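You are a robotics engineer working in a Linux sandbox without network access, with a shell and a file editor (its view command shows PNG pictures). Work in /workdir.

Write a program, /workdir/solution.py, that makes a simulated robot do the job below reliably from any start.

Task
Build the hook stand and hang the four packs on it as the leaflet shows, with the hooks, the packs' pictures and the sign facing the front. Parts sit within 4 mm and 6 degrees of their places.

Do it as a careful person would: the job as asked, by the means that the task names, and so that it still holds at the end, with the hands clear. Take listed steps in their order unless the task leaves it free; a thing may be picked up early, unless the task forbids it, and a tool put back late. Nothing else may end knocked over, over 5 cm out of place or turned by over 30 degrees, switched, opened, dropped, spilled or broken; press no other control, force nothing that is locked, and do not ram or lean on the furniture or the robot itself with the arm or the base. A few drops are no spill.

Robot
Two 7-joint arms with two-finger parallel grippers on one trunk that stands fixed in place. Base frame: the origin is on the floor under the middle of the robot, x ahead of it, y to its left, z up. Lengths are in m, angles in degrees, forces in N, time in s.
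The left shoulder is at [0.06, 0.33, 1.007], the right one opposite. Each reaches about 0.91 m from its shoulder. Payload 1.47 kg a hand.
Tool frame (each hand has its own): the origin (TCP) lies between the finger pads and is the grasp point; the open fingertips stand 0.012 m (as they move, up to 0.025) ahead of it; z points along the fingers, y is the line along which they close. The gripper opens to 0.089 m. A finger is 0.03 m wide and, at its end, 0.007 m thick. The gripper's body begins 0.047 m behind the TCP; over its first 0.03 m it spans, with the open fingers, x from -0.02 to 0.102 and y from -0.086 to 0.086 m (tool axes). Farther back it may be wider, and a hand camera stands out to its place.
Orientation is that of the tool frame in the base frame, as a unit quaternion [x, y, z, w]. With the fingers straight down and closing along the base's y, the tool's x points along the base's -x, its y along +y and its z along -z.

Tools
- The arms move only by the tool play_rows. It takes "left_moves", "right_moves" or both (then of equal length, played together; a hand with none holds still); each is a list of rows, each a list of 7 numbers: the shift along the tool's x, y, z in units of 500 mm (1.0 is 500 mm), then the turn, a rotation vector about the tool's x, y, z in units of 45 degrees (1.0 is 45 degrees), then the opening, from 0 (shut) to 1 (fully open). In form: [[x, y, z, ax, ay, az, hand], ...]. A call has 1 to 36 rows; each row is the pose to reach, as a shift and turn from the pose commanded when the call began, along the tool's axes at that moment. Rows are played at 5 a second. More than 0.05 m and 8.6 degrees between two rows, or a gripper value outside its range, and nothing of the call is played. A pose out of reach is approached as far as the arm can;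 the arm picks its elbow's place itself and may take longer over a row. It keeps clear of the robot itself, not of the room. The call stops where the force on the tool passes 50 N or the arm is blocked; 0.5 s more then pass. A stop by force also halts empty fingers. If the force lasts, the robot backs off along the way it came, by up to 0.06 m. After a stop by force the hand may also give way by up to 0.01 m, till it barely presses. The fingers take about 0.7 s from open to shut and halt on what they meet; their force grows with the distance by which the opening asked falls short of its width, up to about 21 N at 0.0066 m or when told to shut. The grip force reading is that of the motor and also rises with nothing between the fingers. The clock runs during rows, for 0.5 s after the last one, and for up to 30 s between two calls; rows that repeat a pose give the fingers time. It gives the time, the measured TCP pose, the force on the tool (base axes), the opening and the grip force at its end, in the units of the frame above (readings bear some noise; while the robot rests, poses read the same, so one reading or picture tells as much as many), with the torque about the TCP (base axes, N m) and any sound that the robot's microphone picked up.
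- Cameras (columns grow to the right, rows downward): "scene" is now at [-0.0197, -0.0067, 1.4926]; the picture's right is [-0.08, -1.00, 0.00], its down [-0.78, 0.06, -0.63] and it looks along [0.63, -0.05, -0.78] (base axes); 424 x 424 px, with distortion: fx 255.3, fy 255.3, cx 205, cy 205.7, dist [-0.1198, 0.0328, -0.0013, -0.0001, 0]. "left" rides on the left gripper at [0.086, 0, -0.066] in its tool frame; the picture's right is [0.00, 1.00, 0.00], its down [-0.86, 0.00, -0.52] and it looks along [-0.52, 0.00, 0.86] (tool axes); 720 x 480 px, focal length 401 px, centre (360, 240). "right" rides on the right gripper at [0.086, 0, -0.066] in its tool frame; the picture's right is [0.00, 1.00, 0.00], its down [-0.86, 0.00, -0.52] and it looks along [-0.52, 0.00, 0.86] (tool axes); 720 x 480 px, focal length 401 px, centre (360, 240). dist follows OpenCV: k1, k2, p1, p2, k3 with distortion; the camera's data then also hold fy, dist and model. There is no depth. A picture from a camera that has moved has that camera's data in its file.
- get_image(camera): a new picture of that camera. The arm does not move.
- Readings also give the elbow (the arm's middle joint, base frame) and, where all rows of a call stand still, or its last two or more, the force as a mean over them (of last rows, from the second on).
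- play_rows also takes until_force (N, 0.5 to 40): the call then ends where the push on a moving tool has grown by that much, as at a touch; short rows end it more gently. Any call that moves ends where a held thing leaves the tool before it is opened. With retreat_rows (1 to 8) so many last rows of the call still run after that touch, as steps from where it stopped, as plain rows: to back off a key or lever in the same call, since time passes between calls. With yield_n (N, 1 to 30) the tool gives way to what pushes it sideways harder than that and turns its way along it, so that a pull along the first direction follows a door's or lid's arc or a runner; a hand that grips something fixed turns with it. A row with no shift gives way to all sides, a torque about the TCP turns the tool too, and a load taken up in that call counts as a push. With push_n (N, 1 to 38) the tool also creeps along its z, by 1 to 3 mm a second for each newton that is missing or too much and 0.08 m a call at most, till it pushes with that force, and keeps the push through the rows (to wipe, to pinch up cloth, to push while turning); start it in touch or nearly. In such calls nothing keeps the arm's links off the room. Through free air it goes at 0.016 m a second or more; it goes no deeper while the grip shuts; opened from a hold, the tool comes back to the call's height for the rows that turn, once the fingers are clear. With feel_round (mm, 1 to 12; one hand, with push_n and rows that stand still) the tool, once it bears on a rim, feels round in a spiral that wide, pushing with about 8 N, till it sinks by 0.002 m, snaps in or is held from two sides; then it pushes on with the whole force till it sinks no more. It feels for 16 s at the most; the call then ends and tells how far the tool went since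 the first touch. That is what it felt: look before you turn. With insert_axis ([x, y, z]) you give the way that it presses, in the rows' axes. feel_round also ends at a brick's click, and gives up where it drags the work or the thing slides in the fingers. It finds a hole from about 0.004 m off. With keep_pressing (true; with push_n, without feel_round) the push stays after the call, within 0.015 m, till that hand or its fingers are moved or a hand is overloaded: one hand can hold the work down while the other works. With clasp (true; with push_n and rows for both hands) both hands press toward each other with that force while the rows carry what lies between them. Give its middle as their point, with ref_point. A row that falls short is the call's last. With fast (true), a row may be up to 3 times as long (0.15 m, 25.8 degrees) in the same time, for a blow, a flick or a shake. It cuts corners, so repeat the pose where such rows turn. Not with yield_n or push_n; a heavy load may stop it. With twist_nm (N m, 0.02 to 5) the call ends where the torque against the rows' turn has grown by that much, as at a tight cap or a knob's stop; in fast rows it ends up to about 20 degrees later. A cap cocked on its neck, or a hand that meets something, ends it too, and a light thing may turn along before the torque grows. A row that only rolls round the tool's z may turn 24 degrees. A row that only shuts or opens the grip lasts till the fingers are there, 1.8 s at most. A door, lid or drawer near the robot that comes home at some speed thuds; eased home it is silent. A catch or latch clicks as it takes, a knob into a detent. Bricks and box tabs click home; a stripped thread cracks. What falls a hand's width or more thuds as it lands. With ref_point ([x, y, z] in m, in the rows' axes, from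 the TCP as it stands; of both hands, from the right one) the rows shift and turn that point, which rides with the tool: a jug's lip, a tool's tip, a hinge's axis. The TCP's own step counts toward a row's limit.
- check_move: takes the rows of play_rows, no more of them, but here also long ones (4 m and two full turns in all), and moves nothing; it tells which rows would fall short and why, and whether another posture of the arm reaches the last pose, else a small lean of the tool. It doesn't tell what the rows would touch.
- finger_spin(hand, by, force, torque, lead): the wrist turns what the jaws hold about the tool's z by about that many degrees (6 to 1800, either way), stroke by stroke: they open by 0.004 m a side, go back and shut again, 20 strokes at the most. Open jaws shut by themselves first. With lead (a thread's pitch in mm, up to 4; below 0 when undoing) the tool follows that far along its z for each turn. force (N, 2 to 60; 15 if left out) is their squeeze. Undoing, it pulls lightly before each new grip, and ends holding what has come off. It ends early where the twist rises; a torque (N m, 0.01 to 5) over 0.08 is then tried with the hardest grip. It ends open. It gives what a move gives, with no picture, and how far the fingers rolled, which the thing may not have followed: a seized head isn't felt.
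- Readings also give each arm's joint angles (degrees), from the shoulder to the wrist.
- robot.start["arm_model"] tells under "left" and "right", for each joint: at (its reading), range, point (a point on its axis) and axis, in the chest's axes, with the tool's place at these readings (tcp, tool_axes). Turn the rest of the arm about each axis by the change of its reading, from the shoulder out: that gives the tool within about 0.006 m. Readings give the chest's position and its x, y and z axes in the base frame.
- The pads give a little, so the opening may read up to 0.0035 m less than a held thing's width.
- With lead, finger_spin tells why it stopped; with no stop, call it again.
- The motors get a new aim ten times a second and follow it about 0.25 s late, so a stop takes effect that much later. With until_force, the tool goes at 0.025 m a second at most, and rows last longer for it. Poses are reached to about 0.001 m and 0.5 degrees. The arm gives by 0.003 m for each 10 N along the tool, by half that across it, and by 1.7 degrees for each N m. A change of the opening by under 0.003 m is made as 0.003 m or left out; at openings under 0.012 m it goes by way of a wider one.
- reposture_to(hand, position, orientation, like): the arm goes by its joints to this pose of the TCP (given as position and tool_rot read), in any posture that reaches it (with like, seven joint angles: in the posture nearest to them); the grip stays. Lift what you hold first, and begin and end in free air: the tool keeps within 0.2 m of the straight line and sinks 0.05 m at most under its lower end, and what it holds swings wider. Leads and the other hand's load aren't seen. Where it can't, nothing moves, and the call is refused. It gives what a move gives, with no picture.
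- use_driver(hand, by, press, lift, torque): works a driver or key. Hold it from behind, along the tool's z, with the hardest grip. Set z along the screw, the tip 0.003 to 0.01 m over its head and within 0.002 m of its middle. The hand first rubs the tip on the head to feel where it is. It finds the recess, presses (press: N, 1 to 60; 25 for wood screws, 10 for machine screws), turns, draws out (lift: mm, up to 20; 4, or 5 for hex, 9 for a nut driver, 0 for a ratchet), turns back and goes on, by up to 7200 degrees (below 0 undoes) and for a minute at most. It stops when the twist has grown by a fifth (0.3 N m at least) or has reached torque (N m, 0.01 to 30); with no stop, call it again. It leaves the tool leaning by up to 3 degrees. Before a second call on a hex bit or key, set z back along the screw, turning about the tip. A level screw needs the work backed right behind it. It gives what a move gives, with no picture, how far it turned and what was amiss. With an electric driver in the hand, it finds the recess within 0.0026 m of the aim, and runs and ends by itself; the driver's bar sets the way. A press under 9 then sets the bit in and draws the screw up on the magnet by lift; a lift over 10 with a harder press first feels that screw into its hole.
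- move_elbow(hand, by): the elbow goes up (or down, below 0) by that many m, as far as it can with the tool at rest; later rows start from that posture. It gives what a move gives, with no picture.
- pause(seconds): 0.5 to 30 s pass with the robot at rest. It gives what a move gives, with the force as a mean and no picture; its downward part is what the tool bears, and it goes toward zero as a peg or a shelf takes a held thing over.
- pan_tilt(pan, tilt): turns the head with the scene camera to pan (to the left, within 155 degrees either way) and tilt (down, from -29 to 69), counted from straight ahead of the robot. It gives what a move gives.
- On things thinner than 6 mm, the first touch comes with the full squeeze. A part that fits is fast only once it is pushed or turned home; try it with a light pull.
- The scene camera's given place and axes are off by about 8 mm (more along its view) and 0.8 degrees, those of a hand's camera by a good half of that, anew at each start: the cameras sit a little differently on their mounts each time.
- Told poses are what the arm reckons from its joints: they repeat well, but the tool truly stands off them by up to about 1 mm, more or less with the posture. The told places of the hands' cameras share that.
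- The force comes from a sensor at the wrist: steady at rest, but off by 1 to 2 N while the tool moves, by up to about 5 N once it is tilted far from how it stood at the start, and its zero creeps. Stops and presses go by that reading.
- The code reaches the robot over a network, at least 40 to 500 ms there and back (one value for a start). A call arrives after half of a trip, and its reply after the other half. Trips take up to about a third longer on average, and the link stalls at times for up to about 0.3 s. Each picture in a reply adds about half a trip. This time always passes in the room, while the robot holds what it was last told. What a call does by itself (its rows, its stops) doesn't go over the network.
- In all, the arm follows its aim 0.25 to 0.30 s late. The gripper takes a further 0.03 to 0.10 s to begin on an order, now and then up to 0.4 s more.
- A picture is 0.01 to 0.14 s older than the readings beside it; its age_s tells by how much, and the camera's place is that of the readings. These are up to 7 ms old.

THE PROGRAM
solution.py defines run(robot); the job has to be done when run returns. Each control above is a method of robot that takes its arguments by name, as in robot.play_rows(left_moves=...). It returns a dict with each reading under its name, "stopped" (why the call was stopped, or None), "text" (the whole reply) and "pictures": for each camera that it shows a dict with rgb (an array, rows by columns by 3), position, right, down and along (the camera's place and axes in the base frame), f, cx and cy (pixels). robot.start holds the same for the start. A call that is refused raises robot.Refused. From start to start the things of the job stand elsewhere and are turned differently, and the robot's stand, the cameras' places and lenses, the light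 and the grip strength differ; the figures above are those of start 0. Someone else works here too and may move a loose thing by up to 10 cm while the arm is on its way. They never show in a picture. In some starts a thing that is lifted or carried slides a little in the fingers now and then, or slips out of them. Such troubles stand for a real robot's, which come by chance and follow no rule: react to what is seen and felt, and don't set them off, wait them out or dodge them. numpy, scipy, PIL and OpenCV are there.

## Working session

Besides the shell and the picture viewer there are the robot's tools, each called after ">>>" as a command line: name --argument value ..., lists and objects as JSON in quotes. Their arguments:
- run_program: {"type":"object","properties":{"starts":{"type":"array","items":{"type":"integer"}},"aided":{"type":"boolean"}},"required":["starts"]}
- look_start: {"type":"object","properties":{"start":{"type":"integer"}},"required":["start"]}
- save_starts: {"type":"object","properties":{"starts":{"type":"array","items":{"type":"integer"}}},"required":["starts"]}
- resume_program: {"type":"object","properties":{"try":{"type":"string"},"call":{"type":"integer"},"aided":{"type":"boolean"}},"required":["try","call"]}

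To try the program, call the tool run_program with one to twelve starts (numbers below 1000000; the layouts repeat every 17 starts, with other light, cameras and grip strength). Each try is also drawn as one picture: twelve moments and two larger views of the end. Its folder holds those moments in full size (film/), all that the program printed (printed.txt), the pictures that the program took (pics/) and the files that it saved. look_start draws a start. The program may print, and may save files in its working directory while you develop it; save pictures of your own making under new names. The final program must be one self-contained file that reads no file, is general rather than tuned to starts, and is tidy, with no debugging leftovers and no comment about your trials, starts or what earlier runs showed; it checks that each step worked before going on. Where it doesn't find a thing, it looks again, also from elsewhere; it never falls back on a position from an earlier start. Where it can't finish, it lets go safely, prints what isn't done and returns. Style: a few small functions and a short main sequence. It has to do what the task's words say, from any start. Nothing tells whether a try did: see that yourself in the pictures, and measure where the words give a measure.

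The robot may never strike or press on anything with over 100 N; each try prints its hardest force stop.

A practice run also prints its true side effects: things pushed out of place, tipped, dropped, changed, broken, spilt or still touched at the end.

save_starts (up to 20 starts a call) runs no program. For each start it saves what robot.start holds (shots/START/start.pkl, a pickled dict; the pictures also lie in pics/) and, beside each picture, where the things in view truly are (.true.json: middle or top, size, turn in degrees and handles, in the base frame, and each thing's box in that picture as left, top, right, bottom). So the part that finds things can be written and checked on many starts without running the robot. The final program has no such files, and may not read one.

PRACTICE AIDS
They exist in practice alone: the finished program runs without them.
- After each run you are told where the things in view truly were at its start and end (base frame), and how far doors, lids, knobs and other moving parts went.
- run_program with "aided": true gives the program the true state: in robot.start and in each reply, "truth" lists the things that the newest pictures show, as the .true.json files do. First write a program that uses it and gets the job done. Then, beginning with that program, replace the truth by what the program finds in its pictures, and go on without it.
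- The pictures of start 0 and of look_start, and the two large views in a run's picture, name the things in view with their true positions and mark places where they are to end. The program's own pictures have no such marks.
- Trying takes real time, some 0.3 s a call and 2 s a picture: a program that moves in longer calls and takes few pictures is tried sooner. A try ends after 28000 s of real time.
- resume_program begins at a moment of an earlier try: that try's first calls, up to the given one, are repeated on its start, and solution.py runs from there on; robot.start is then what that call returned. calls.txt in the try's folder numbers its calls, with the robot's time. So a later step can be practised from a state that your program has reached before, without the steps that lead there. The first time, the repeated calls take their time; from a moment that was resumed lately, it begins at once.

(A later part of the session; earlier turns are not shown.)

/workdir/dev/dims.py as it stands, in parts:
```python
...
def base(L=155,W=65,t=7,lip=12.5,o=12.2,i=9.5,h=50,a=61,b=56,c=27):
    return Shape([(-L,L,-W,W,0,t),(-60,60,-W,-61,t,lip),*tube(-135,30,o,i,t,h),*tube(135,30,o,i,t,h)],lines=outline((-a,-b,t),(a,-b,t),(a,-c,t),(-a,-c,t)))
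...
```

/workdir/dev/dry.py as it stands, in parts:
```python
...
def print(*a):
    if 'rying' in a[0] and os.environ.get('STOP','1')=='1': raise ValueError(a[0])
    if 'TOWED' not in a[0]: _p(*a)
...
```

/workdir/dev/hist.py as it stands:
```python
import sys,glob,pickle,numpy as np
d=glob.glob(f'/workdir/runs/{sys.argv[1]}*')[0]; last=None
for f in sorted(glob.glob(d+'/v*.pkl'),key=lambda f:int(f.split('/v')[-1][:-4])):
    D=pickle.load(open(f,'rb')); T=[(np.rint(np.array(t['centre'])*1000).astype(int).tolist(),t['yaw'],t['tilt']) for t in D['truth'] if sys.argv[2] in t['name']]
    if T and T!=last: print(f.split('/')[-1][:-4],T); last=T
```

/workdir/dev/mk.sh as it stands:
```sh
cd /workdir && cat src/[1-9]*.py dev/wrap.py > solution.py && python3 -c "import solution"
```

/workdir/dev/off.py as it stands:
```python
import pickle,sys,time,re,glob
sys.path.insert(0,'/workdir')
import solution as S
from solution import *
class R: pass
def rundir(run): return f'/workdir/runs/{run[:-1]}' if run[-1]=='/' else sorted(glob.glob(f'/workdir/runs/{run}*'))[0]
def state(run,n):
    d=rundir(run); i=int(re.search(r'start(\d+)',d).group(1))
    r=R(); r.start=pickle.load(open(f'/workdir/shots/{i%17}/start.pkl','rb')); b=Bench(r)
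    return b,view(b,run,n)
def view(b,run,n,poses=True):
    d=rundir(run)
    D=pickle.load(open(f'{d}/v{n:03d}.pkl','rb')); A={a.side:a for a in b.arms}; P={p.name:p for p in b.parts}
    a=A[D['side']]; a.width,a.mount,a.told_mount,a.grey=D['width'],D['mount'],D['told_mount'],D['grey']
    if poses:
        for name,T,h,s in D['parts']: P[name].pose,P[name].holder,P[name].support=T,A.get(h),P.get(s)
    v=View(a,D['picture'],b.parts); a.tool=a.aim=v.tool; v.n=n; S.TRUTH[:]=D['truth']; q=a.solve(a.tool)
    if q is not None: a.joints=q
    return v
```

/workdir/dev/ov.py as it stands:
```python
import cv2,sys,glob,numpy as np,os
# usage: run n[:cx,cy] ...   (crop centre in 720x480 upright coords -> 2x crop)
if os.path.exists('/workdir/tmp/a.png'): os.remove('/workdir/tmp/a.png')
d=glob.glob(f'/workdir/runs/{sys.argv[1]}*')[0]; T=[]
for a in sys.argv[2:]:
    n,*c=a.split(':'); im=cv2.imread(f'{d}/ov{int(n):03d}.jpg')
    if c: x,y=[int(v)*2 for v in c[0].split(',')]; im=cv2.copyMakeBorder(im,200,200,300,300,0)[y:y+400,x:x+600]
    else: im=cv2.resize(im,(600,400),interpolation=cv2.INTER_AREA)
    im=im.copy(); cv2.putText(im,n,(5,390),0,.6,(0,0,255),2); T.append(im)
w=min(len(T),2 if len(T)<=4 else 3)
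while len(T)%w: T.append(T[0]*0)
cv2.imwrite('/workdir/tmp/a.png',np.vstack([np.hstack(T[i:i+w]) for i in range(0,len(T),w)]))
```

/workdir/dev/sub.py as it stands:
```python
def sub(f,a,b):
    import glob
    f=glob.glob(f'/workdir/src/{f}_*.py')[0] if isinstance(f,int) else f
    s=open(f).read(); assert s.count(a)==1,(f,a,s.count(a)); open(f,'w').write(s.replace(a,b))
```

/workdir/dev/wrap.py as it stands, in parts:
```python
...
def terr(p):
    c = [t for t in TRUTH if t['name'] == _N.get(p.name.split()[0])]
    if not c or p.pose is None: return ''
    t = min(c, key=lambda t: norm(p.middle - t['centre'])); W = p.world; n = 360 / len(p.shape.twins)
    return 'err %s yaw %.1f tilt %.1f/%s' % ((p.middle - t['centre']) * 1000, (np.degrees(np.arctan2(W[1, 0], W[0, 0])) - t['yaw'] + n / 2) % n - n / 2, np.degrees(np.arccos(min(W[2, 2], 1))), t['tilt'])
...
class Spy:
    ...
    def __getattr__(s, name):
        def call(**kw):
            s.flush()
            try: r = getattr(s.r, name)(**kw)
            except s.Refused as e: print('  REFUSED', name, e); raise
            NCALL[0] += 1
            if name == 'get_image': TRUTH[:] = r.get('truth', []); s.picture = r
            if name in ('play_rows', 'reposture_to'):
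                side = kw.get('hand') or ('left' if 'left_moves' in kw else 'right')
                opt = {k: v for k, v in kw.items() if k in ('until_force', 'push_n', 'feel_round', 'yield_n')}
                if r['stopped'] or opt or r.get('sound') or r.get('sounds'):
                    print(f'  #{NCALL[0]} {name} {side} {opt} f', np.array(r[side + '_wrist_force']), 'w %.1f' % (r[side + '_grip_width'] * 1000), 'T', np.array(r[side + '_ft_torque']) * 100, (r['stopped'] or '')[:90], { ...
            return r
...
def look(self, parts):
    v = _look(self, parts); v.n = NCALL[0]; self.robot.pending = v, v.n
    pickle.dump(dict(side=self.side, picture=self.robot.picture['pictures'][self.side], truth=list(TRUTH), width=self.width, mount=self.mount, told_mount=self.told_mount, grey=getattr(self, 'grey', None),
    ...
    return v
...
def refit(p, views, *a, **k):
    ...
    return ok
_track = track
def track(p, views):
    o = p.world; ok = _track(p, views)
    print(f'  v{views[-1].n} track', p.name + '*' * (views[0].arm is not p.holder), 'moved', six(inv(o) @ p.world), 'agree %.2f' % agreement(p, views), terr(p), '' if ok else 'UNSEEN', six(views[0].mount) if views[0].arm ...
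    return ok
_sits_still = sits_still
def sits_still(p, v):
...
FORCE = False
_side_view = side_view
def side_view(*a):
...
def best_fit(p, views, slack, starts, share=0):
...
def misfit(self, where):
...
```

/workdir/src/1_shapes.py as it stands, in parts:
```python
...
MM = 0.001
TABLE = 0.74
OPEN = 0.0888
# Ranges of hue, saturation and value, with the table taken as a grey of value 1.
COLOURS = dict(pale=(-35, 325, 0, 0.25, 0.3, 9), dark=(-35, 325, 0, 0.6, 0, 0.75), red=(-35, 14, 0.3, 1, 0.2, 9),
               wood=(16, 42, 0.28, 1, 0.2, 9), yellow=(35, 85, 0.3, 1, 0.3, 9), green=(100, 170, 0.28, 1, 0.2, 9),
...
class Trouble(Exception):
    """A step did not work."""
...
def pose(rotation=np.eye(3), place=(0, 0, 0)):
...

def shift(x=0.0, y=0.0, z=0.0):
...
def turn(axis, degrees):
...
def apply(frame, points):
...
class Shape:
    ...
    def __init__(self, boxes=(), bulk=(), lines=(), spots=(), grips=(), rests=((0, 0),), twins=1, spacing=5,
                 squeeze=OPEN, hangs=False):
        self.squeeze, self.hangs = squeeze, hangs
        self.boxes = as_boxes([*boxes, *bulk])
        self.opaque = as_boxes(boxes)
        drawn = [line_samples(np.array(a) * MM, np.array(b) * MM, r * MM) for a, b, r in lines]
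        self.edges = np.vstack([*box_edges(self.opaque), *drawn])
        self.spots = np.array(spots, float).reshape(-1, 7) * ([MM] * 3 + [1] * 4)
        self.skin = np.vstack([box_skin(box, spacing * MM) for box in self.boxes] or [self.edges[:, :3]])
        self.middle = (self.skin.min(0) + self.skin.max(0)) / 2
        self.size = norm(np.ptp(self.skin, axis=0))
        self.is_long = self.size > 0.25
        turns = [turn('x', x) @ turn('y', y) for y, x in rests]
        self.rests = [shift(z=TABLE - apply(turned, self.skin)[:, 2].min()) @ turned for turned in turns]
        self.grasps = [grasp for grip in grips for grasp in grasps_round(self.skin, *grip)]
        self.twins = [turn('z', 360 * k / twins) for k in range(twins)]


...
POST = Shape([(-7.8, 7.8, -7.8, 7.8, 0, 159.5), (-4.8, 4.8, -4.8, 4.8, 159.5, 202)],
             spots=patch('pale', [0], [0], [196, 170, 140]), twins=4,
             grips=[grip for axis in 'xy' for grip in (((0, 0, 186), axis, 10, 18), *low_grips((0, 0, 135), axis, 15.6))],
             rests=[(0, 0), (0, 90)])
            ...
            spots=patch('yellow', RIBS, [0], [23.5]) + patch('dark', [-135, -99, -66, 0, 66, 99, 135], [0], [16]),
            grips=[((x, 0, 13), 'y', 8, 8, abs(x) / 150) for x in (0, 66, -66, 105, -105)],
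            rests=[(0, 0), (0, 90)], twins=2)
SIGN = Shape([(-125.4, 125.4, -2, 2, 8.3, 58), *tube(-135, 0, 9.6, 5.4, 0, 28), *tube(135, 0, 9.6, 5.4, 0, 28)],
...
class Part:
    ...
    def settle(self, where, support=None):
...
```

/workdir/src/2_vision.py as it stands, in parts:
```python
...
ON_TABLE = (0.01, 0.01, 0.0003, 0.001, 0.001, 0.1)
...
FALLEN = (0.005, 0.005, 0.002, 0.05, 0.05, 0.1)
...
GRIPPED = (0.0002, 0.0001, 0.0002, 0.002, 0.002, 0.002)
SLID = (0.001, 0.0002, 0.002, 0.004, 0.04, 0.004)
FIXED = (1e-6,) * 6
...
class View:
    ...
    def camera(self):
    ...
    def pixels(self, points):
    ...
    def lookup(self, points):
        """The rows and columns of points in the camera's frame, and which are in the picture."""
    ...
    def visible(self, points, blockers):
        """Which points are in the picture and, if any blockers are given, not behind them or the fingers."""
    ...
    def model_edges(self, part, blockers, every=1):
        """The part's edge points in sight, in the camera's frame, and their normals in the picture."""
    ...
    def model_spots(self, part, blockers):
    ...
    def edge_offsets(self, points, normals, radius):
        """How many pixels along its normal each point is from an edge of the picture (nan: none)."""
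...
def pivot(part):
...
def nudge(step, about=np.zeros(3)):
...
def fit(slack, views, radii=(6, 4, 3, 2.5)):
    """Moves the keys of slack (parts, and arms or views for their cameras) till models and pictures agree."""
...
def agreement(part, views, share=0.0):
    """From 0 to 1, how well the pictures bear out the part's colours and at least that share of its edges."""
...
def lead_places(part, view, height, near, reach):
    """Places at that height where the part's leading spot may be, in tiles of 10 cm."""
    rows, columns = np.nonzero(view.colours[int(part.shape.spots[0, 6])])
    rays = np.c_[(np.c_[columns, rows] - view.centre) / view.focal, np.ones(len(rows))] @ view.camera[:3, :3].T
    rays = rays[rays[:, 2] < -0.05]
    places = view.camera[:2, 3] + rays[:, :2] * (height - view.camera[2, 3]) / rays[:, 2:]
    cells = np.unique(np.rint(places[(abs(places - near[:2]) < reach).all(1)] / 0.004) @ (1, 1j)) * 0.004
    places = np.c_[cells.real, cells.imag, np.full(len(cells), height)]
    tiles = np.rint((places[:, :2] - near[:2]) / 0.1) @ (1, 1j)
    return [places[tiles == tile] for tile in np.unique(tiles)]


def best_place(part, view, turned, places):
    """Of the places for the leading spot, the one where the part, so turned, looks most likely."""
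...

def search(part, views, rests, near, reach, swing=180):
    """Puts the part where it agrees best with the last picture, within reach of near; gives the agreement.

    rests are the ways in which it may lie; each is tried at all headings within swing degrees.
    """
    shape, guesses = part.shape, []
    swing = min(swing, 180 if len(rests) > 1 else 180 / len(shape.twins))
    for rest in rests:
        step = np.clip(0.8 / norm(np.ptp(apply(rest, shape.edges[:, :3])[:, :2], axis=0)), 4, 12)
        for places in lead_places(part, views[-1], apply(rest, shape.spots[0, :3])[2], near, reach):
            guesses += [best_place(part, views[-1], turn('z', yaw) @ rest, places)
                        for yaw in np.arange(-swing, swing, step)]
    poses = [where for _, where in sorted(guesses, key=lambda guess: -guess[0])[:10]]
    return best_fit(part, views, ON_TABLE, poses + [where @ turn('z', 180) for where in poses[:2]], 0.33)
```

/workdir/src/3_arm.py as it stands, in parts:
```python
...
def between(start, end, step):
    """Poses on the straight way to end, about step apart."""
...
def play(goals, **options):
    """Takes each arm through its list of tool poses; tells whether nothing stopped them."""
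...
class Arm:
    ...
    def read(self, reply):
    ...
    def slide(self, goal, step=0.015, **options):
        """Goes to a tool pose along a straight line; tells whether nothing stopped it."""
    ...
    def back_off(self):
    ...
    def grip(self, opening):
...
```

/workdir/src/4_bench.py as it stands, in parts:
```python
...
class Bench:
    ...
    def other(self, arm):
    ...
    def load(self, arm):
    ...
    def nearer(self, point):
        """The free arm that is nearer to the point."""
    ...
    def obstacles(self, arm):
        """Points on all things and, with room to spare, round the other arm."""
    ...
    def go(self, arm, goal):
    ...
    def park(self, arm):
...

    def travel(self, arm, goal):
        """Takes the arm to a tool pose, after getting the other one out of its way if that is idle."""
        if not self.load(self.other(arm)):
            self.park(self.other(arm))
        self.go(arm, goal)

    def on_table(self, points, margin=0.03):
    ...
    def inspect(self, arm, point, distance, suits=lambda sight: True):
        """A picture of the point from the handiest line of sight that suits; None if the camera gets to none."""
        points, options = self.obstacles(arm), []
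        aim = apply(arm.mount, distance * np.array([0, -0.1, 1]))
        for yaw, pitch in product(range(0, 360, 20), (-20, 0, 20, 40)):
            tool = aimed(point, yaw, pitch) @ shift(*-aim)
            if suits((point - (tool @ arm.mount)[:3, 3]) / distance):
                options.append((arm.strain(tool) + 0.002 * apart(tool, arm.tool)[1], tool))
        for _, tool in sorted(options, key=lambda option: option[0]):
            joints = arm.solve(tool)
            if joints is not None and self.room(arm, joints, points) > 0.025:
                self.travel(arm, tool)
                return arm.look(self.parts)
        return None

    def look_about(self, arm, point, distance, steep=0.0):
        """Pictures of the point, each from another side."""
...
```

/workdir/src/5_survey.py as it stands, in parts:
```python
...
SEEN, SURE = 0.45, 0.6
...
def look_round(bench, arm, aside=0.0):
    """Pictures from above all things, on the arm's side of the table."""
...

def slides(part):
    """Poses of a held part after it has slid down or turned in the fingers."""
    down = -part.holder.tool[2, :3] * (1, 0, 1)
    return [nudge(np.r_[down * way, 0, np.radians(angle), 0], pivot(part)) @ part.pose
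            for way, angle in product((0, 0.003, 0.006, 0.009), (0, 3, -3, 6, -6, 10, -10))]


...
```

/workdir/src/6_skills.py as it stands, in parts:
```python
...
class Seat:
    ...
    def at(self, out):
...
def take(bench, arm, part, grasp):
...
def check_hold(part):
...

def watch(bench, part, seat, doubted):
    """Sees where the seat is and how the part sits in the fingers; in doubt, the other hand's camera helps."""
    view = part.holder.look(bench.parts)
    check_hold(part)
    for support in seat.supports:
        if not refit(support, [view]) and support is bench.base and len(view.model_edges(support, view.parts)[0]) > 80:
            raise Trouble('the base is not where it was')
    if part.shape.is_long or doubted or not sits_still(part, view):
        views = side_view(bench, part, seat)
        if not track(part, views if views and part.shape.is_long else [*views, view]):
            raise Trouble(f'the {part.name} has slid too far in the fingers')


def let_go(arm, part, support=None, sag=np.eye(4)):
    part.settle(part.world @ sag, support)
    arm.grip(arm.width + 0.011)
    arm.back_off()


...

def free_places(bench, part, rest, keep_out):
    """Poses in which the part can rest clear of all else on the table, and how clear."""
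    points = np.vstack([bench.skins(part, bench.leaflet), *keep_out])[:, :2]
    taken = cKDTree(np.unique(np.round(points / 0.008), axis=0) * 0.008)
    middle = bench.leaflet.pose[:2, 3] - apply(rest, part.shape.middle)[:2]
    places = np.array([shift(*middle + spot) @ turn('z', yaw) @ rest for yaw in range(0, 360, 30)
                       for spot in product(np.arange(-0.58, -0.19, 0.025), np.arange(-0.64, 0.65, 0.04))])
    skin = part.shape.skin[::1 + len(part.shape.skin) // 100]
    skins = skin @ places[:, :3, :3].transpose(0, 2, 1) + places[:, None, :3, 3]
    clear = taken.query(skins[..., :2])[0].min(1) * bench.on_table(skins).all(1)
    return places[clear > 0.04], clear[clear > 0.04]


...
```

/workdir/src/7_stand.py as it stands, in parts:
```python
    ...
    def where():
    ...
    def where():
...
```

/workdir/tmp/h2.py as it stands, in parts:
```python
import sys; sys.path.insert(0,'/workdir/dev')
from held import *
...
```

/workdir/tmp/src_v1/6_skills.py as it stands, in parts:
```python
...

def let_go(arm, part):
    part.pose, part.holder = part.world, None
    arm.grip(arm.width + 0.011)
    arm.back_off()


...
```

```bash
cd /workdir && ls runs | tail -8 && grep -n 'PLAN purple' runs/021_start13/printed.txt | head -2; grep -A42 'PLAN purple' runs/021_start13/printed.txt | head -44 | sed 's/play_rows //; s/until_force/uf/; s/  */ /g' | cut -c1-160
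```

```text
020_start0
020_start10
020_start13
020_start3
021_start0
021_start13
021_start16
021_start19
263:#496 PLAN purple pack right w 40 at [-0.  -1.7 81.7] tilt 10 cam [-0.   1.   0.2] cost 0.0 cpu 135
#496 PLAN purple pack right w 40 at [-0. -1.7 81.7] tilt 10 cam [-0. 1. 0.2] cost 0.0 cpu 135
 v502 fit purple pack moved [-0.5 -0.3 -0. ][-0. 0. 0.] agree 0.98 err [ 0.2 -0.1 1. ] yaw -0.2 tilt 0.0/0 
 #504 right {'uf': 5} f [0. 0. 1.8] w 54.0 T [-2. 5. 0.] 
 #506 right {'uf': 10} f [0. 0.2 1.4] w 39.6 T [-5. 3. 0.] 
 v512 fit base moved [ 0. -0.6 0. ][0. 0. 0.1] agree 0.85 err [-0.3 -0.7 0.8] yaw -0.3 tilt 0.1/0 
 v512 fit hook 4 moved [ 0.3 -0.2 -0.1][ 0.1 -0.1 -0.5] agree 0.96 err [2.9 0.3 2.2] yaw -0.7 tilt 2.6/3 
 v512 still purple pack agree 0.91 err [-0.1 -0.5 0. ] yaw -0.4 tilt 0.3/0 
 v512 track purple pack* moved [ 0. -0.2 -0.6][ 0.2 -0. 0. ] agree 0.60 err [-0.5 -1.6 0.4] yaw -0.4 tilt 0.1/0 [ 2. -0.6 -0.6][-0.2 0.1 -0.3]
 #516 right {'uf': 8} f [-0.1 -0.2 1.5] w 39.6 T [3. 3. 1.] 
 v518 fit base moved [-0.2 -0.1 -0. ][ 0. 0. -0.] agree 0.74 err [-0.4 -0.5 0.8] yaw -0.3 tilt 0.1/0 
 v518 fit hook 4 moved [ 0.3 0. -0.3][0. 0.2 0.2] agree 0.78 err [2.8 0.1 1.9] yaw -0.6 tilt 2.6/3 
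 v518 still purple pack agree 0.79 err [-0.5 -0.1 -0.4] yaw -0.4 tilt 0.1/0 
 v518 track purple pack* moved [-0. -1. 1.2][-1.4 0. 0. ] agree 0.55 err [-0.3 -0.1 0.8] yaw -0.4 tilt 1.5/0 [ 2.1 -0.8 -0.8][-0.2 0.1 -0.3]
 #521 right {'uf': 8} f [-0.3 -0.3 1.1] w 39.6 T [ 4. -1. 1.] 
 #522 right {'uf': 5} f [0.1 0. 1.8] w 39.6 T [1. 7. 0.] 
 v524 fit base moved [0.3 0.5 0. ][ 0. -0. -0.1] agree 0.90 err [ 0. -0.7 0.8] yaw -0.3 tilt 0.1/0 
 v524 fit hook 4 moved [-0.1 -2.1 0.1][-0.5 0.3 -0.1] agree 0.85 err [ 0.9 -0.1 2.1] yaw -0.8 tilt 2.2/5 
 v524 still purple pack agree 0.16 err [8.1 0.1 1.7] yaw -0.4 tilt 0.3/1 DOUBT
 v524 track purple pack* moved [-0. 0. 0.][-0. 0. -0.] agree 0.07 err [8.1 0.1 1.7] yaw -0.4 tilt 0.3/1 UNSEEN [ 0.6 0.5 -1.4][ 0. 0.4 -0.2]
 misfit purple pack 0.7 0.3deg [0.8 0.4 0.1]
 v530 fit purple pack moved [-0. 0. 0.][-0. 0. -0.] agree 0.15 err [9.1 0.1 1.7] yaw -0.4 tilt 0.3/0 UNSEEN
#530 LOCATE purple pack
 v539 best purple pack 2 0.22 [ 486.4 -176.8 870.2] err [ 9.4 1.2 -3.8] yaw -0.6 tilt 0.8/0 cpu 144
 v542 best purple pack 1 0.57 [ 480.4 -119.6 788.5] err [ 3.4 58.4 -85.5] yaw 2.0 tilt 0.0/0 cpu 146
 v552 best purple pack 2 0.00 [ 480.4 -119.6 788.5] err [ 3.4 58.4 -85.5] yaw 2.0 tilt 0.0/0 cpu 151
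 v556 best purple pack 1 0.62 [ 557.6 -203.5 752. ] err [ 80.6 -25.5 -122. ] yaw 165.7 tilt 90.0/0 cpu 156
 v563 best purple pack 2 0.00 [ 557.6 -203.5 752. ] err [ 80.6 -25.5 -122. ] yaw 165.7 tilt 90.0/0 cpu 157
 v567 best purple pack 1 0.56 [ 577.8 -180.3 752. ] err [ 100.8 -2.3 -122. ] yaw -5.7 tilt 90.0/0 cpu 160
 v583 best purple pack 2 0.02 [ 580.2 -182.9 753.1] err [ 103.2 -4.9 -120.9] yaw -4.4 tilt 88.4/0 cpu 161
 v570 best purple pack 1 0.53 [ 461.8 -302.2 760. ] err [ -15.2 -124.2 -114. ] yaw -81.7 tilt 90.0/0 cpu 162
 v594 best purple pack 2 0.00 [ 461.8 -302.2 760. ] err [ -15.2 -124.2 -114. ] yaw -81.7 tilt 90.0/0 cpu 163
 v573 best purple pack 1 0.00 [ 461.8 -302.2 760. ] err [ -15.2 -124.2 -114. ] yaw -81.7 tilt 90.0/0 cpu 163
 v576 best purple pack 1 0.48 [ 443.9 -125.5 788.5] err [-33.1 52.5 -85.5] yaw -179.9 tilt 0.0/0 cpu 165
 v604 best purple pack 2 0.03 [ 448. -132.3 796.4] err [-29. 45.7 -77.6] yaw -179.1 tilt 2.4/0 cpu 170
 v608 best purple pack 1 0.58 [ 532.6 -114.9 788.5] err [ 55.6 63.1 -85.5] yaw -20.3 tilt 0.0/0 cpu 172
 v622 best purple pack 1 0.02 [ 531.6 -115. 788.4] err [ 54.6 63. -85.6] yaw -23.9 tilt 0.9/0 cpu 173
 v611 best purple pack 1 0.63 [ 463.5 -175.5 752. ] err [ -13.5 2.5 -122. ] yaw -91.1 tilt 90.0/0 cpu 174
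 v633 best purple pack 2 0.00 [ 463.5 -175.5 752. ] err [ -13.5 2.5 -122. ] yaw -91.1 tilt 90.0/0 cpu 176
 v614 best purple pack 1 0.23 [ 393.9 -165.8 760. ] err [ -83.1 12.2 -114. ] yaw -151.1 tilt 90.0/0 cpu 177
 v617 best purple pack 1 0.49 [444.3 -48. 788.5] err [-32.7 130. -85.5] yaw -173.5 tilt 0.0/0 cpu 178
 v637 best purple pack 1 0.02 [451.8 -62.5 797.2] err [-25.2 115.5 -76.8] yaw -178.7 tilt 2.6/0 cpu 179
 v642 best purple pack 1 0.00 [451.8 -62.5 797.2] err [-25.2 115.5 -76.8] yaw -178.7 tilt 2.6/0 cpu 180
 v645 best purple pack 1 0.00 [451.8 -62.5 797.2] err [-25.2 115.5 -76.8] yaw -178.7 tilt 2.6/0 cpu 180
```

```bash
cd /workdir && grep -A30 'held thing left' runs/021_start16/printed.txt | head -32 | sed 's/play_rows //; s/until_force/uf/; s/  */ /g' | cut -c1-170; echo; grep -A22 'PLAN post 1' runs/021_start19/printed.txt | sed 's/play_rows //; s/until_force/uf/; s/  */ /g' | cut -c1-160
```

```text
 #218 reposture_to left {} f [-1.5 2.5 -5.8] w 0.0 T [-38. -17. 5.] stopped (left hand): the held thing left the tool; the commanded pose is now the measured {'heard': 't
Trying again: the left arm was stopped (left hand): the held thing left the tool; the commanded pose is now the measured one.
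#219 LOCATE base
 v226 best base 2 0.89 [638.2 136.1 765.9] err [0.2 0.1 0.9] yaw -0.6 tilt 0.0/0 cpu 73
 #226 located, moved [-0. 0.3 -0.1][-0. 0. 0.] err [0.2 0.1 0.9] yaw -0.6 tilt 0.0/0
#226 LOCATE hook 2
 v233 best hook 2 2 0.13 [656.1 310.1 948.3] err [79.1 98.1 28.3] yaw -25.9 tilt 1.4/2 cpu 74
 v236 best hook 2 1 0.81 [547.7 407.9 777.7] err [32.7 -5.1 31.7] yaw -172.8 tilt 90.0/90 cpu 92
 v242 best hook 2 2 0.48 [546.5 406.7 779.5] err [31.5 -6.3 33.5] yaw 179.4 tilt 87.6/90 cpu 93
 #242 located, moved [-122.8 -118.1 -231.6][-75.4 -54.5 52.8] err [31.5 -6.3 33.5] yaw 179.4 tilt 87.6/90
#242 PLAN hook 2 left w 18 at [ -0. -24.5 11.6] tilt -38 cam [-0. 0.6 0.8] cost 2.2 cpu 96
 v247 fit hook 2 moved [0. 0. 0.][-0. -0. -0.] agree 0.17 err [31.5 -6.3 33.5] yaw 179.4 tilt 87.6/90 UNSEEN
Trying again: the hook 2 is not where it was.
#247 LOCATE base
 v255 best base 2 0.88 [638.2 136.1 765.8] err [0.2 0.1 0.8] yaw -0.6 tilt 0.0/0 cpu 98
 #255 located, moved [-0.1 0. -0.1][0. 0. 0.] err [0.2 0.1 0.8] yaw -0.6 tilt 0.0/0
#255 LOCATE hook 2
 v264 best hook 2 2 0.53 [546.8 406.4 779.4] err [31.8 -6.6 33.4] yaw 177.9 tilt 87.6/90 cpu 98
 #264 located, moved [-0.1 0.1 -0.3][-0. 1.6 1.2] err [31.8 -6.6 33.4] yaw 177.9 tilt 87.6/90
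#264 PLAN hook 2 left w 18 at [ -0. -24.5 11.6] tilt -38 cam [-0. 0.6 0.8] cost 2.2 cpu 103
 v269 fit hook 2 moved [ 0. 0. -0.][ 0. 0. -0.] agree 0.24 err [31.8 -6.6 33.4] yaw 177.9 tilt 87.6/90 UNSEEN
Trying again: the hook 2 is not where it was.
#269 LOCATE base
 v277 best base 2 0.90 [638.2 136.1 765.9] err [0.2 0.1 0.9] yaw -0.6 tilt 0.0/0 cpu 104
 #277 located, moved [ 0.1 -0. 0.1][ 0. 0. -0.] err [0.2 0.1 0.9] yaw -0.6 tilt 0.0/0
#277 LOCATE hook 2
 v286 best hook 2 2 0.62 [545.9 405.4 778.1] err [30.9 -7.6 32.1] yaw -179.7 tilt 86.2/90 cpu 105
 #286 located, moved [-0.3 0.9 -0.4][ 1.4 -2.5 -1.5] err [30.9 -7.6 32.1] yaw -179.7 tilt 86.2/90
#286 PLAN hook 2 left w 18 at [ -0. -24.5 11.6] tilt -36 cam [-0. 0.6 0.8] cost 2.2 cpu 108
 v291 fit hook 2 moved [0. 0. 0.][ 0. -0. 0.] agree 0.20 err [30.9 -7.6 32.1] yaw -179.7 tilt 86.2/90 UNSEEN
Trying again: the hook 2 is not where it was.
#291 LOCATE base

#116 PLAN post 1 left w 10 at [ -0. -3.4 191.9] tilt -30 cam [-0. -0.9 -0.5] cost 0.0 cpu 55
 v122 fit post 1 moved [0.2 0. 0.3][-0. 0.1 -0.2] agree 0.95 err [ 0. 0.3 -0.4] yaw 0.3 tilt 0.2/0 
 #124 left {'uf': 5} f [-0.6 0.5 1.2] w 24.0 T [-12. 0. -4.] 
 #126 left {'uf': 10} f [-0.5 1. 0.1] w 10.0 T [-17. 0. -7.] 
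 v130 fit base moved [0. 0. 0.][ 0. -0. -0.] agree 0.00 err [-1. 0. 0.4] yaw 0.0 tilt 0.0/0 UNSEEN
 v130 still post 1 agree 0.61 err [ 0.6 0.4 19.7] yaw 0.1 tilt 0.0/0 
 v130 track post 1* moved [ 0.2 -0.7 -10.9][-0.2 -0. -0. ] agree 0.54 err [0.1 0.4 8.8] yaw 0.1 tilt 0.2/0 [-0.3 0.9 0.9][-0. 0.1 0.1]
 #134 left {'uf': 8} f [-0.7 0.9 0.5] w 10.0 T [-11. 0. -5.] 
 v136 fit base moved [-0. 0. 0.][0. 0. 0.] agree 0.00 err [-1. 0. 0.4] yaw 0.0 tilt 0.0/0 UNSEEN
 v136 still post 1 agree 0.65 err [-0.1 -0.4 8.7] yaw 0.1 tilt 0.2/0 DOUBT
 v136 track post 1* moved [-0. -0.1 -8.5][-0.1 0. -0. ] agree 0.77 err [-0. -0.4 0.1] yaw 0.0 tilt 0.3/0 [-0.4 0.8 0.8][-0.1 0.1 0. ]
 #139 left {'uf': 8} f [-0.6 0.6 0.6] w 10.0 T [-8. 2. -2.] 
 #140 left {'uf': 5} f [-1. 1.3 4.2] w 10.0 T [-7. 6. -4.] 
 v142 fit base moved [ 0.1 -0.4 -0. ][ 0. 0. -0.1] agree 0.99 err [-1.4 0. 0.4] yaw -0.0 tilt 0.0/0 
 v142 still post 1 agree 0.99 err [-0.4 -0.1 0.2] yaw -0.0 tilt 0.2/0 
 v142 track post 1* moved [-0.1 -0.6 0.1][-0.1 0. -0. ] agree 0.77 err [-0.8 0. 0.3] yaw -0.0 tilt 0.3/0 [-0. 0.7 0.8][-0. 0.1 0.1]
 misfit post 1 0.2 0.3deg [-0.2 -0.4 -0.2]
 v148 fit post 1 moved [-0.4 -0. 0. ][ 0.1 -0. 0. ] agree 0.97 err [-0.9 0.5 0.3] yaw 0.0 tilt 0.2/0 
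 misfit post 1 0.5 0.2deg [-0.5 -0.5 -0.2]
 NOVIEW post 1
 NOVIEW post 2
#148 PLAN cross bar right w 8 at [ 2.9 0. 29.5] tilt 10 cam [-1. 0. 0.2] cost 0.0 cpu 62
 v153 fit cross bar moved [-0.7 -0. -0. ][-0. 0. 0.] agree 0.78 err [-0.8 -1.2 -0.3] yaw 0.2 tilt 0.0/0 
```

```bash
cd /workdir && python3 dev/hist.py 021_start13 'lip balm' | head -12; sed -n '518,530p' runs/021_start13/calls.txt | cut -c1-200; ls runs/021_start13 | grep 'ov5[12]'; python3 dev/ov.py 021_start13 518 524 520:360,220 526:360,220
```

```text
v004 [([715, -332, 788], -50.0, 0)]
v512 [([428, -181, 882], -86.0, 0)]
v515 [([428, -180, 881], -86.0, 0)]
v518 [([449, -180, 881], -86.0, 0)]
v524 [([478, -178, 874], -86.0, 1)]
v530 [([477, -178, 874], -86.0, 0)]
518 923.9 s get_image
519 926.1 s pause
520 926.3 s get_image
521 928.3 s play_rows
522 931.8 s play_rows
523 933.0 s pause
524 933.2 s get_image
525 935.1 s pause
526 935.4 s get_image
527 938.2 s play_rows
528 939.8 s play_rows
529 941.0 s pause
530 941.2 s get_image
ov512.jpg
ov515.jpg
ov518.jpg
ov520.jpg
ov524.jpg
ov526.jpg
```

View /workdir/tmp/a.png

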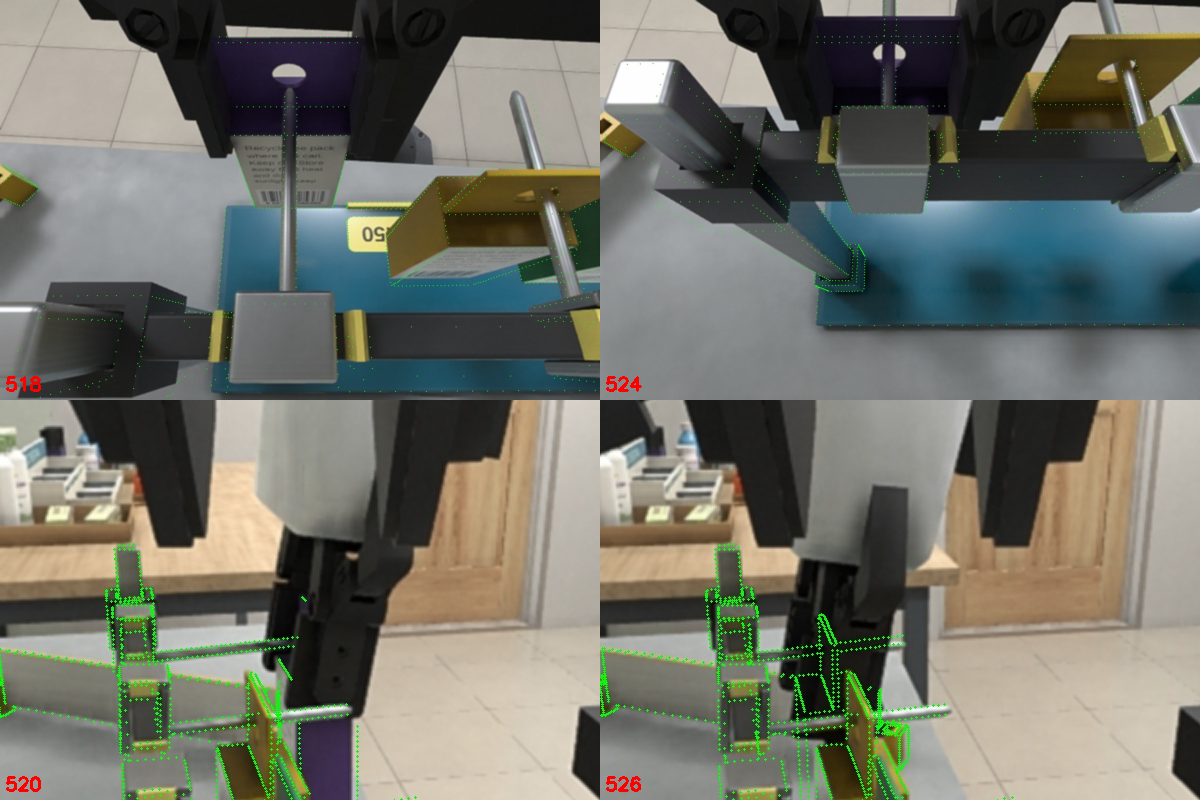

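```bash
cd /workdir && ls runs/021_start16 | grep 'ov2[345]' | tr '\n' ' '; python3 dev/ov.py 021_start16 236:360,330 239:360,270 242:360,270 247:360,240
```

```text
ov230.jpg ov233.jpg ov236.jpg ov239.jpg ov242.jpg ov247.jpg ov252.jpg ov255.jpg 
```

View /workdir/tmp/a.png

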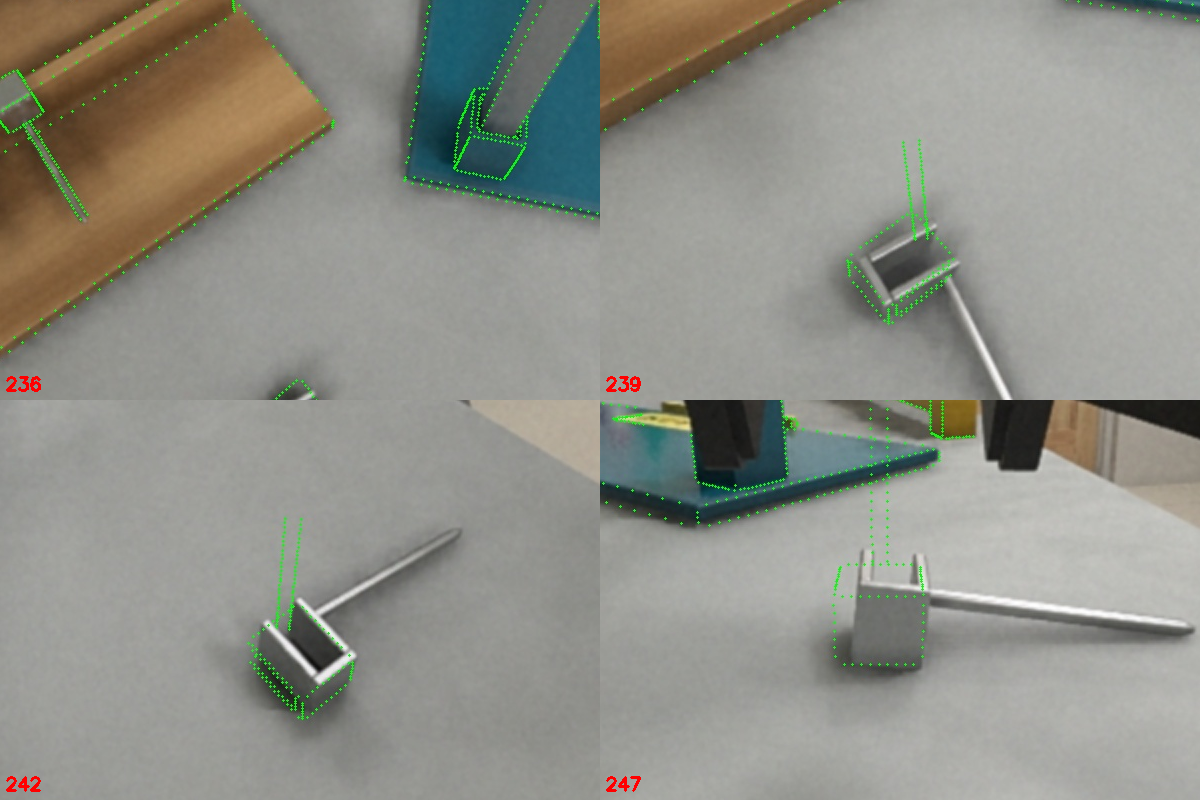

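```bash
cd /workdir && cp -r src tmp/src_v2 && cat > tmp/e.py <<'EOF'
import sys; sys.path.insert(0,'/workdir/dev')
from sub import sub
def swap(n,a,b,new):
    import glob
    f=glob.glob(f'/workdir/src/{n}_*.py')[0]; s=open(f).read(); i=s.index(a); j=s.index(b,i) if b else len(s); open(f,'w').write(s[:i]+new+s[j:])
sub(1,'self.is_long = self.size > 0.25','self.is_long = self.size > 0.15')
sub(1,'''            grips=[((x, 0, 13), 'y', 8, 8, abs(x) / 150) for x in (0, 66, -66, 105, -105)],
            rests=[(0, 0), (0, 90)], twins=2)''','''            grips=[*(((x, 0, 13), 'y', 8, 8, abs(x) / 150) for x in (0, 66, -66, 105, -105)),
                   *(((x, 0, 11), 'z', 20, 7, 1 + abs(x) / 150) for x in (0, 66, -66))],
            rests=[(0, 0), (0, 90), (0, 180)], twins=2)''')
sub(2,'SLID = (0.001, 0.0002, 0.002, 0.004, 0.04, 0.004)','SLID = (0.0006, 0.0002, 0.001, 0.003, 0.02, 0.003)')
swap(2,'def search(',None,'''def search(part, views, rests, near, reach, swing=180):
    """Puts the part where it agrees best with the pictures, within reach of near; gives the agreement.

    rests are the ways in which it may lie; each is tried in the last picture at all headings within swing degrees.
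    With several rests it is taken for a fallen thing, which may also lie on a plate.
    """
    shape, view, fallen, guesses = part.shape, views[-1], len(rests) > 1, []
    swing = min(swing, 180 if fallen else 180 / len(shape.twins))
    for rest in rests:
        step = np.clip(0.8 / norm(np.ptp(apply(rest, shape.edges[:, :3])[:, :2], axis=0)), 4, 12)
        for places in lead_places(part, view, apply(rest, shape.spots[0, :3])[2], near, reach):
            tile = [best_place(part, view, turn('z', yaw) @ rest, places) for yaw in np.arange(-swing, swing, step)]
            tile.sort(key=itemgetter(0), reverse=True)
            guesses += [(score * 0.96 ** rank, where) for rank, (score, where) in enumerate(tile)]
    poses = [where for _, where in sorted(guesses, key=itemgetter(0), reverse=True)[:24 if fallen else 10]]
    poses += [where @ turn('z', 180) for where in poses[:2]]
    if fallen:
        sights = [view.camera[:3, 3] - apply(where, shape.middle) for where in poses]
        poses += [shift(*sight * lift / sight[2]) @ where for lift in (0.006, 0.012) for sight, where in zip(sights, poses)]
    return best_fit(part, views, FALLEN if fallen else ON_TABLE, poses, 0.33)
''')
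sub(2,'''    tiles = np.rint((places''','''    places = places[view.visible(apply(inv(view.camera), places + (0, 0, 0.012)), set(view.parts) - {part})]
    tiles = np.rint((places''')
sub(4,'''    def travel(self, arm, goal):
        """Takes the arm to a tool pose, after getting the other one out of its way if that is idle."""
        if not self.load(self.other(arm)):
            self.park(self.other(arm))
        self.go(arm, goal)
''','''    def make_way(self, arm):
        if not self.load(self.other(arm)):
            self.park(self.other(arm))

    def travel(self, arm, goal):
        self.make_way(arm)
        self.go(arm, goal)
''')
sub(4,'''        points, options = self.obstacles(arm), []
''','''        self.make_way(arm)
        points, options = self.obstacles(arm), []
''')
swap(5,'def slides(',None,'''def track(part, views, directions):
    """Brings the pose of a held part, which may have turned or slid in one of the directions, up to date.

    Tells whether the pictures show it.
    """
    before = part.pose
    found = [(best_fit(part, views, GRIPPED, [before]) + 0.1, part.pose)]
    if found[0][0] < 0.95:
        slides = [nudge(np.r_[way * direction @ part.holder.tool[:3, :3] * (1, 0, 1), 0, np.radians(angle), 0], pivot(part))
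                  for angle, way, direction in product((0, 3, -3, 6, -6, 10, -10), np.arange(0, 0.03, 0.003), directions)]
        found.append((best_fit(part, views, SLID, slides @ before), part.pose))
    score, part.pose = max((SEEN, before), *found, key=itemgetter(0))
    return score > SEEN


def look_closely(bench, part, starts):
    """Whether two near pictures show the part at one of the poses, or lying about there."""
    views = list(islice(bench.look_about(bench.nearer(part.middle), part.middle, 0.15 + 0.6 * part.shape.size), 2))
    if not views:
        return False
    near, rests = part.middle, part.shape.rests
    found = [(best_fit(part, views, FALLEN if len(rests) > 1 else ON_TABLE, starts, 0.25), part.pose)]
    if found[0][0] < 0.8 and near[2] < TABLE + 0.12:
        found.append((search(part, views[::-1], rests, near, 0.03 + part.shape.size / 2), part.pose))
    score, part.pose = max(found, key=itemgetter(0))
    return score > SURE


def wide_views(bench, near):
    """Pictures of the table round a place and then of all of it, each with how far from there to search."""
    arm = bench.nearer(near)
    for view in islice(bench.look_about(arm, np.array([*near[:2], TABLE]), 0.42, 0.8), 2):
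        yield view, 0.3
    for arm, aside in product((arm, bench.other(arm)), (0, 0.2)):
        yield from ((view, 1.0) for view in look_round(bench, arm, aside))


def locate(bench, part):
    """Finds the part again: about where it was or just below, else nearby, else anywhere on the table."""
    before, support, near = part.world, part.support, part.middle
    height = apply(before, part.shape.skin)[:, 2].min() - TABLE
    starts = [shift(z=-fall) @ before for fall in np.arange(0, np.clip(height, MM, 0.08), 0.003)]
    if support:
        starts += between(before @ inv(part.freed) @ before, part.freed, 0.003)
    bench.nearer(near).grip(OPEN)
    part.settle(before)
    if look_closely(bench, part, starts):
        return
    for view, reach in wide_views(bench, near):
        if search(part, [view], part.shape.rests, near, reach) > 0.35 and look_closely(bench, part, [part.pose]):
            return
    part.settle(before, support)
    raise Trouble(f'the {part.name} is not to be seen')
''')
swap(6,'def watch(','def let_go','''def watch(bench, part, seat, pushed=False):
    """Sees where the seat is and how the part sits in the fingers, where a push may also have shifted it."""
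    views = [part.holder.look(bench.parts)]
    check_hold(part)
    for support in seat.supports:
        if not refit(support, views) and support is bench.base and len(views[0].model_edges(support, bench.parts)[0]) > 80:
            raise Trouble('the base is not where it was')
    if part.shape.is_long and seat.supports:
        views = side_view(bench, part, seat) + views * (part.shape is POST) or views
    return track(part, views, [DOWN] + [seat.where()[:3, :3] @ seat.axis] * pushed)


''')
swap(6,'def let_go','def free_places','''def let_go(arm, part, support=None):
    part.settle(part.world, support)
    arm.grip(arm.width + 0.011)
    arm.back_off()


def insert(bench, part, seat, twin):
    """Lines the part up by sight and eases it home; where it catches, it is drawn back and tried a little aside."""
    def tool(where, aside=(0, 0)):
        return where @ shift(*aside) @ twin @ inv(part.pose)

    arm = part.holder
    for aside in 0.8 * MM * np.array([(0, 0), (0, 0), (0, 1), (0, -1), (1, 0), (-1, 0)]):
        for out in (0.004, 0.002):
            if not watch(bench, part, seat):
                raise Trouble(f'the {part.name} has slid too far in the fingers')
            arm.slide(tool(seat.at(seat.depth + out), aside), until_force=8)
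        home = tool(seat.at(0), aside)
        play({arm: between(arm.aim, home, 0.003) + between(home, tool(seat.pressed @ seat.where(), aside), 0.003)},
             until_force=5)
        watch(bench, part, seat, pushed=True)
        if part.misfit(seat.where())[0] < 0.004:
            return
        arm.slide(tool(seat.at(seat.depth + 0.01)), until_force=10)
    raise Trouble(f'the {part.name} does not go home')


def carry(bench, part, plan):
    """Takes the part, unless it is held already, puts it on the plan's seat and sees where it came to rest."""
    _, arm, grasp, seat, twin = plan
    if not part.holder:
        for post in (post for post in bench.posts if post in seat.supports):
            refit(post, list(islice(bench.look_about(arm, apply(post.world, np.array([0, 0, 0.19])), 0.17), 2)))
        take(bench, arm, part, grasp)
    bench.travel(arm, seat.at(seat.hover) @ twin @ inv(part.pose))
    if seat.supports:
        insert(bench, part, seat, twin)
    else:
        if not part.shape.is_long:
            watch(bench, part, seat)
        arm.slide(seat.pressed @ seat.where() @ twin @ inv(part.pose), step=0.003, until_force=4)
        check_hold(part)
    let_go(arm, part)
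    part.settle(seat.where() @ seat.sag @ twin, bench.base if seat.supports else None)
    if not refit(part, [arm.look(bench.parts)]):
        locate(bench, part)


''')
sub(6,'''def let_go(arm, part, support=None):
    part.settle(part.world, support)''','''def let_go(arm, part):
    part.settle(part.world)''')
sub(1,'''OPEN = 0.0888
''','''OPEN = 0.0888
DOWN = np.array([0, 0, -1.0])
''')
w='/workdir/dev/wrap.py'; s=open(w).read()
i=s.index('_sits_still = '); j=s.index('_side_view = '); s=s[:i]+s[j:]
s=s.replace('def track(p, views):\n    o = p.world; ok = _track(p, views)','def track(p, views, d):\n    o = p.world; ok = _track(p, views, d)')
open(w,'w').write(s)
EOF
python3 tmp/e.py && cat >> dev/sub.py <<'EOF'
def swap(n,a,b,new):
    import glob
    f=glob.glob(f'/workdir/src/{n}_*.py')[0] if isinstance(n,int) else n
    s=open(f).read(); i=s.index(a); j=s.index(b,i) if b else len(s); open(f,'w').write(s[:i]+new+s[j:])
EOF
sh dev/mk.sh && cat > tmp/h3.py <<'EOF'
import sys; sys.path.insert(0,'/workdir/dev')
from off import *
b,v=state('021_start16',236); p=b.hooks[1]; t=time.time()
print(search(p,[v],p.shape.rests,np.array([.656,.31,.9]),.3),terr(p),time.time()-t)
V=[view(b,'021_start16',n,False) for n in (239,242)]; t=time.time()
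print(search(p,V[::-1],p.shape.rests,np.array([.547,.408,.78]),.07),terr(p),time.time()-t)
b,v=state('021_start13',524); p=b.packs[3]; print(terr(p)); track(p,[v],[DOWN,-b.base.pose[:3,1]])
EOF
python3 tmp/h3.py
```

```text
0.8367346938775512 err [30.7 -4.5 31.6] yaw -0.3 tilt 89.4/90 25.40429949760437
0.827683615819209 err [ 0.3 -0.8  0.5] yaw -3.7 tilt 90.6/90 6.013768672943115
err [8.2 0.1 1.6] yaw -0.4 tilt 0.3/1
  v524 track purple pack moved [0. 0. 0.][-0. -0.  0.] agree 0.15 err [8.2 0.1 1.6] yaw -0.4 tilt 0.3/1 UNSEEN 
```

```bash
cd /workdir && cat > tmp/h3.py <<'EOF'
import sys; sys.path.insert(0,'/workdir/dev')
from off import *
b,v=state('021_start13',524); p=b.packs[3]; o=p.pose
for d in (6,8,9):
    p.pose=shift(*(-b.base.pose[:3,1]*d*MM)@p.holder.tool[:3,:3])@o; fit({p:SLID},[v],(8,5,3,2.5)); print(d,agreement(p,[v]),terr(p))
P,N=v.model_edges(p,v.parts); e=v.edge_offsets(P,N,2.5); print(len(P),np.isfinite(e).sum(),(abs(e)<2).sum())
P2,c=v.model_spots(p,v.parts); r,cc,_=v.lookup(P2); np.set_printoptions(precision=2); print(cv2.cvtColor(v.image/v.arm.grey,cv2.COLOR_RGB2HSV)[r,cc],c,v.image[r,cc])
im=cv2.resize(np.uint8(255*(v.image/255)**.5)[...,::-1],None,fx=3,fy=3)
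for u,k in zip(v.pixels(P),e): cv2.circle(im,tuple(int(a) for a in (u+.5)*3),2,(0,255,0) if abs(k)<2 else (0,0,255),-1)
cv2.imwrite('tmp/a.png',im[::-1,::-1][:450,750:1400])
EOF
python3 tmp/h3.py
```

```text
6 0.42142857142857143 err [ 1.  -0.3  3. ] yaw -0.4 tilt 1.2/1
8 0.4428571428571429 err [ 0.1 -0.4  1.5] yaw -0.4 tilt 0.5/1
9 0.2642857142857143 err [ 0.9 -0.3  1.3] yaw -0.4 tilt 2.6/1
80 41 37
[[263.79   0.19   0.42]
 [262.62   0.53   0.2 ]
 [261.19   0.56   0.19]
 [259.92   0.43   0.27]
 [259.01   0.48   0.25]] [7 7 7 7 7] [[49.18 45.55 56.01]
 [17.39 12.39 26.16]
 [16.08 11.25 25.41]
 [25.71 20.83 36.37]
 [21.78 16.95 32.91]]
```

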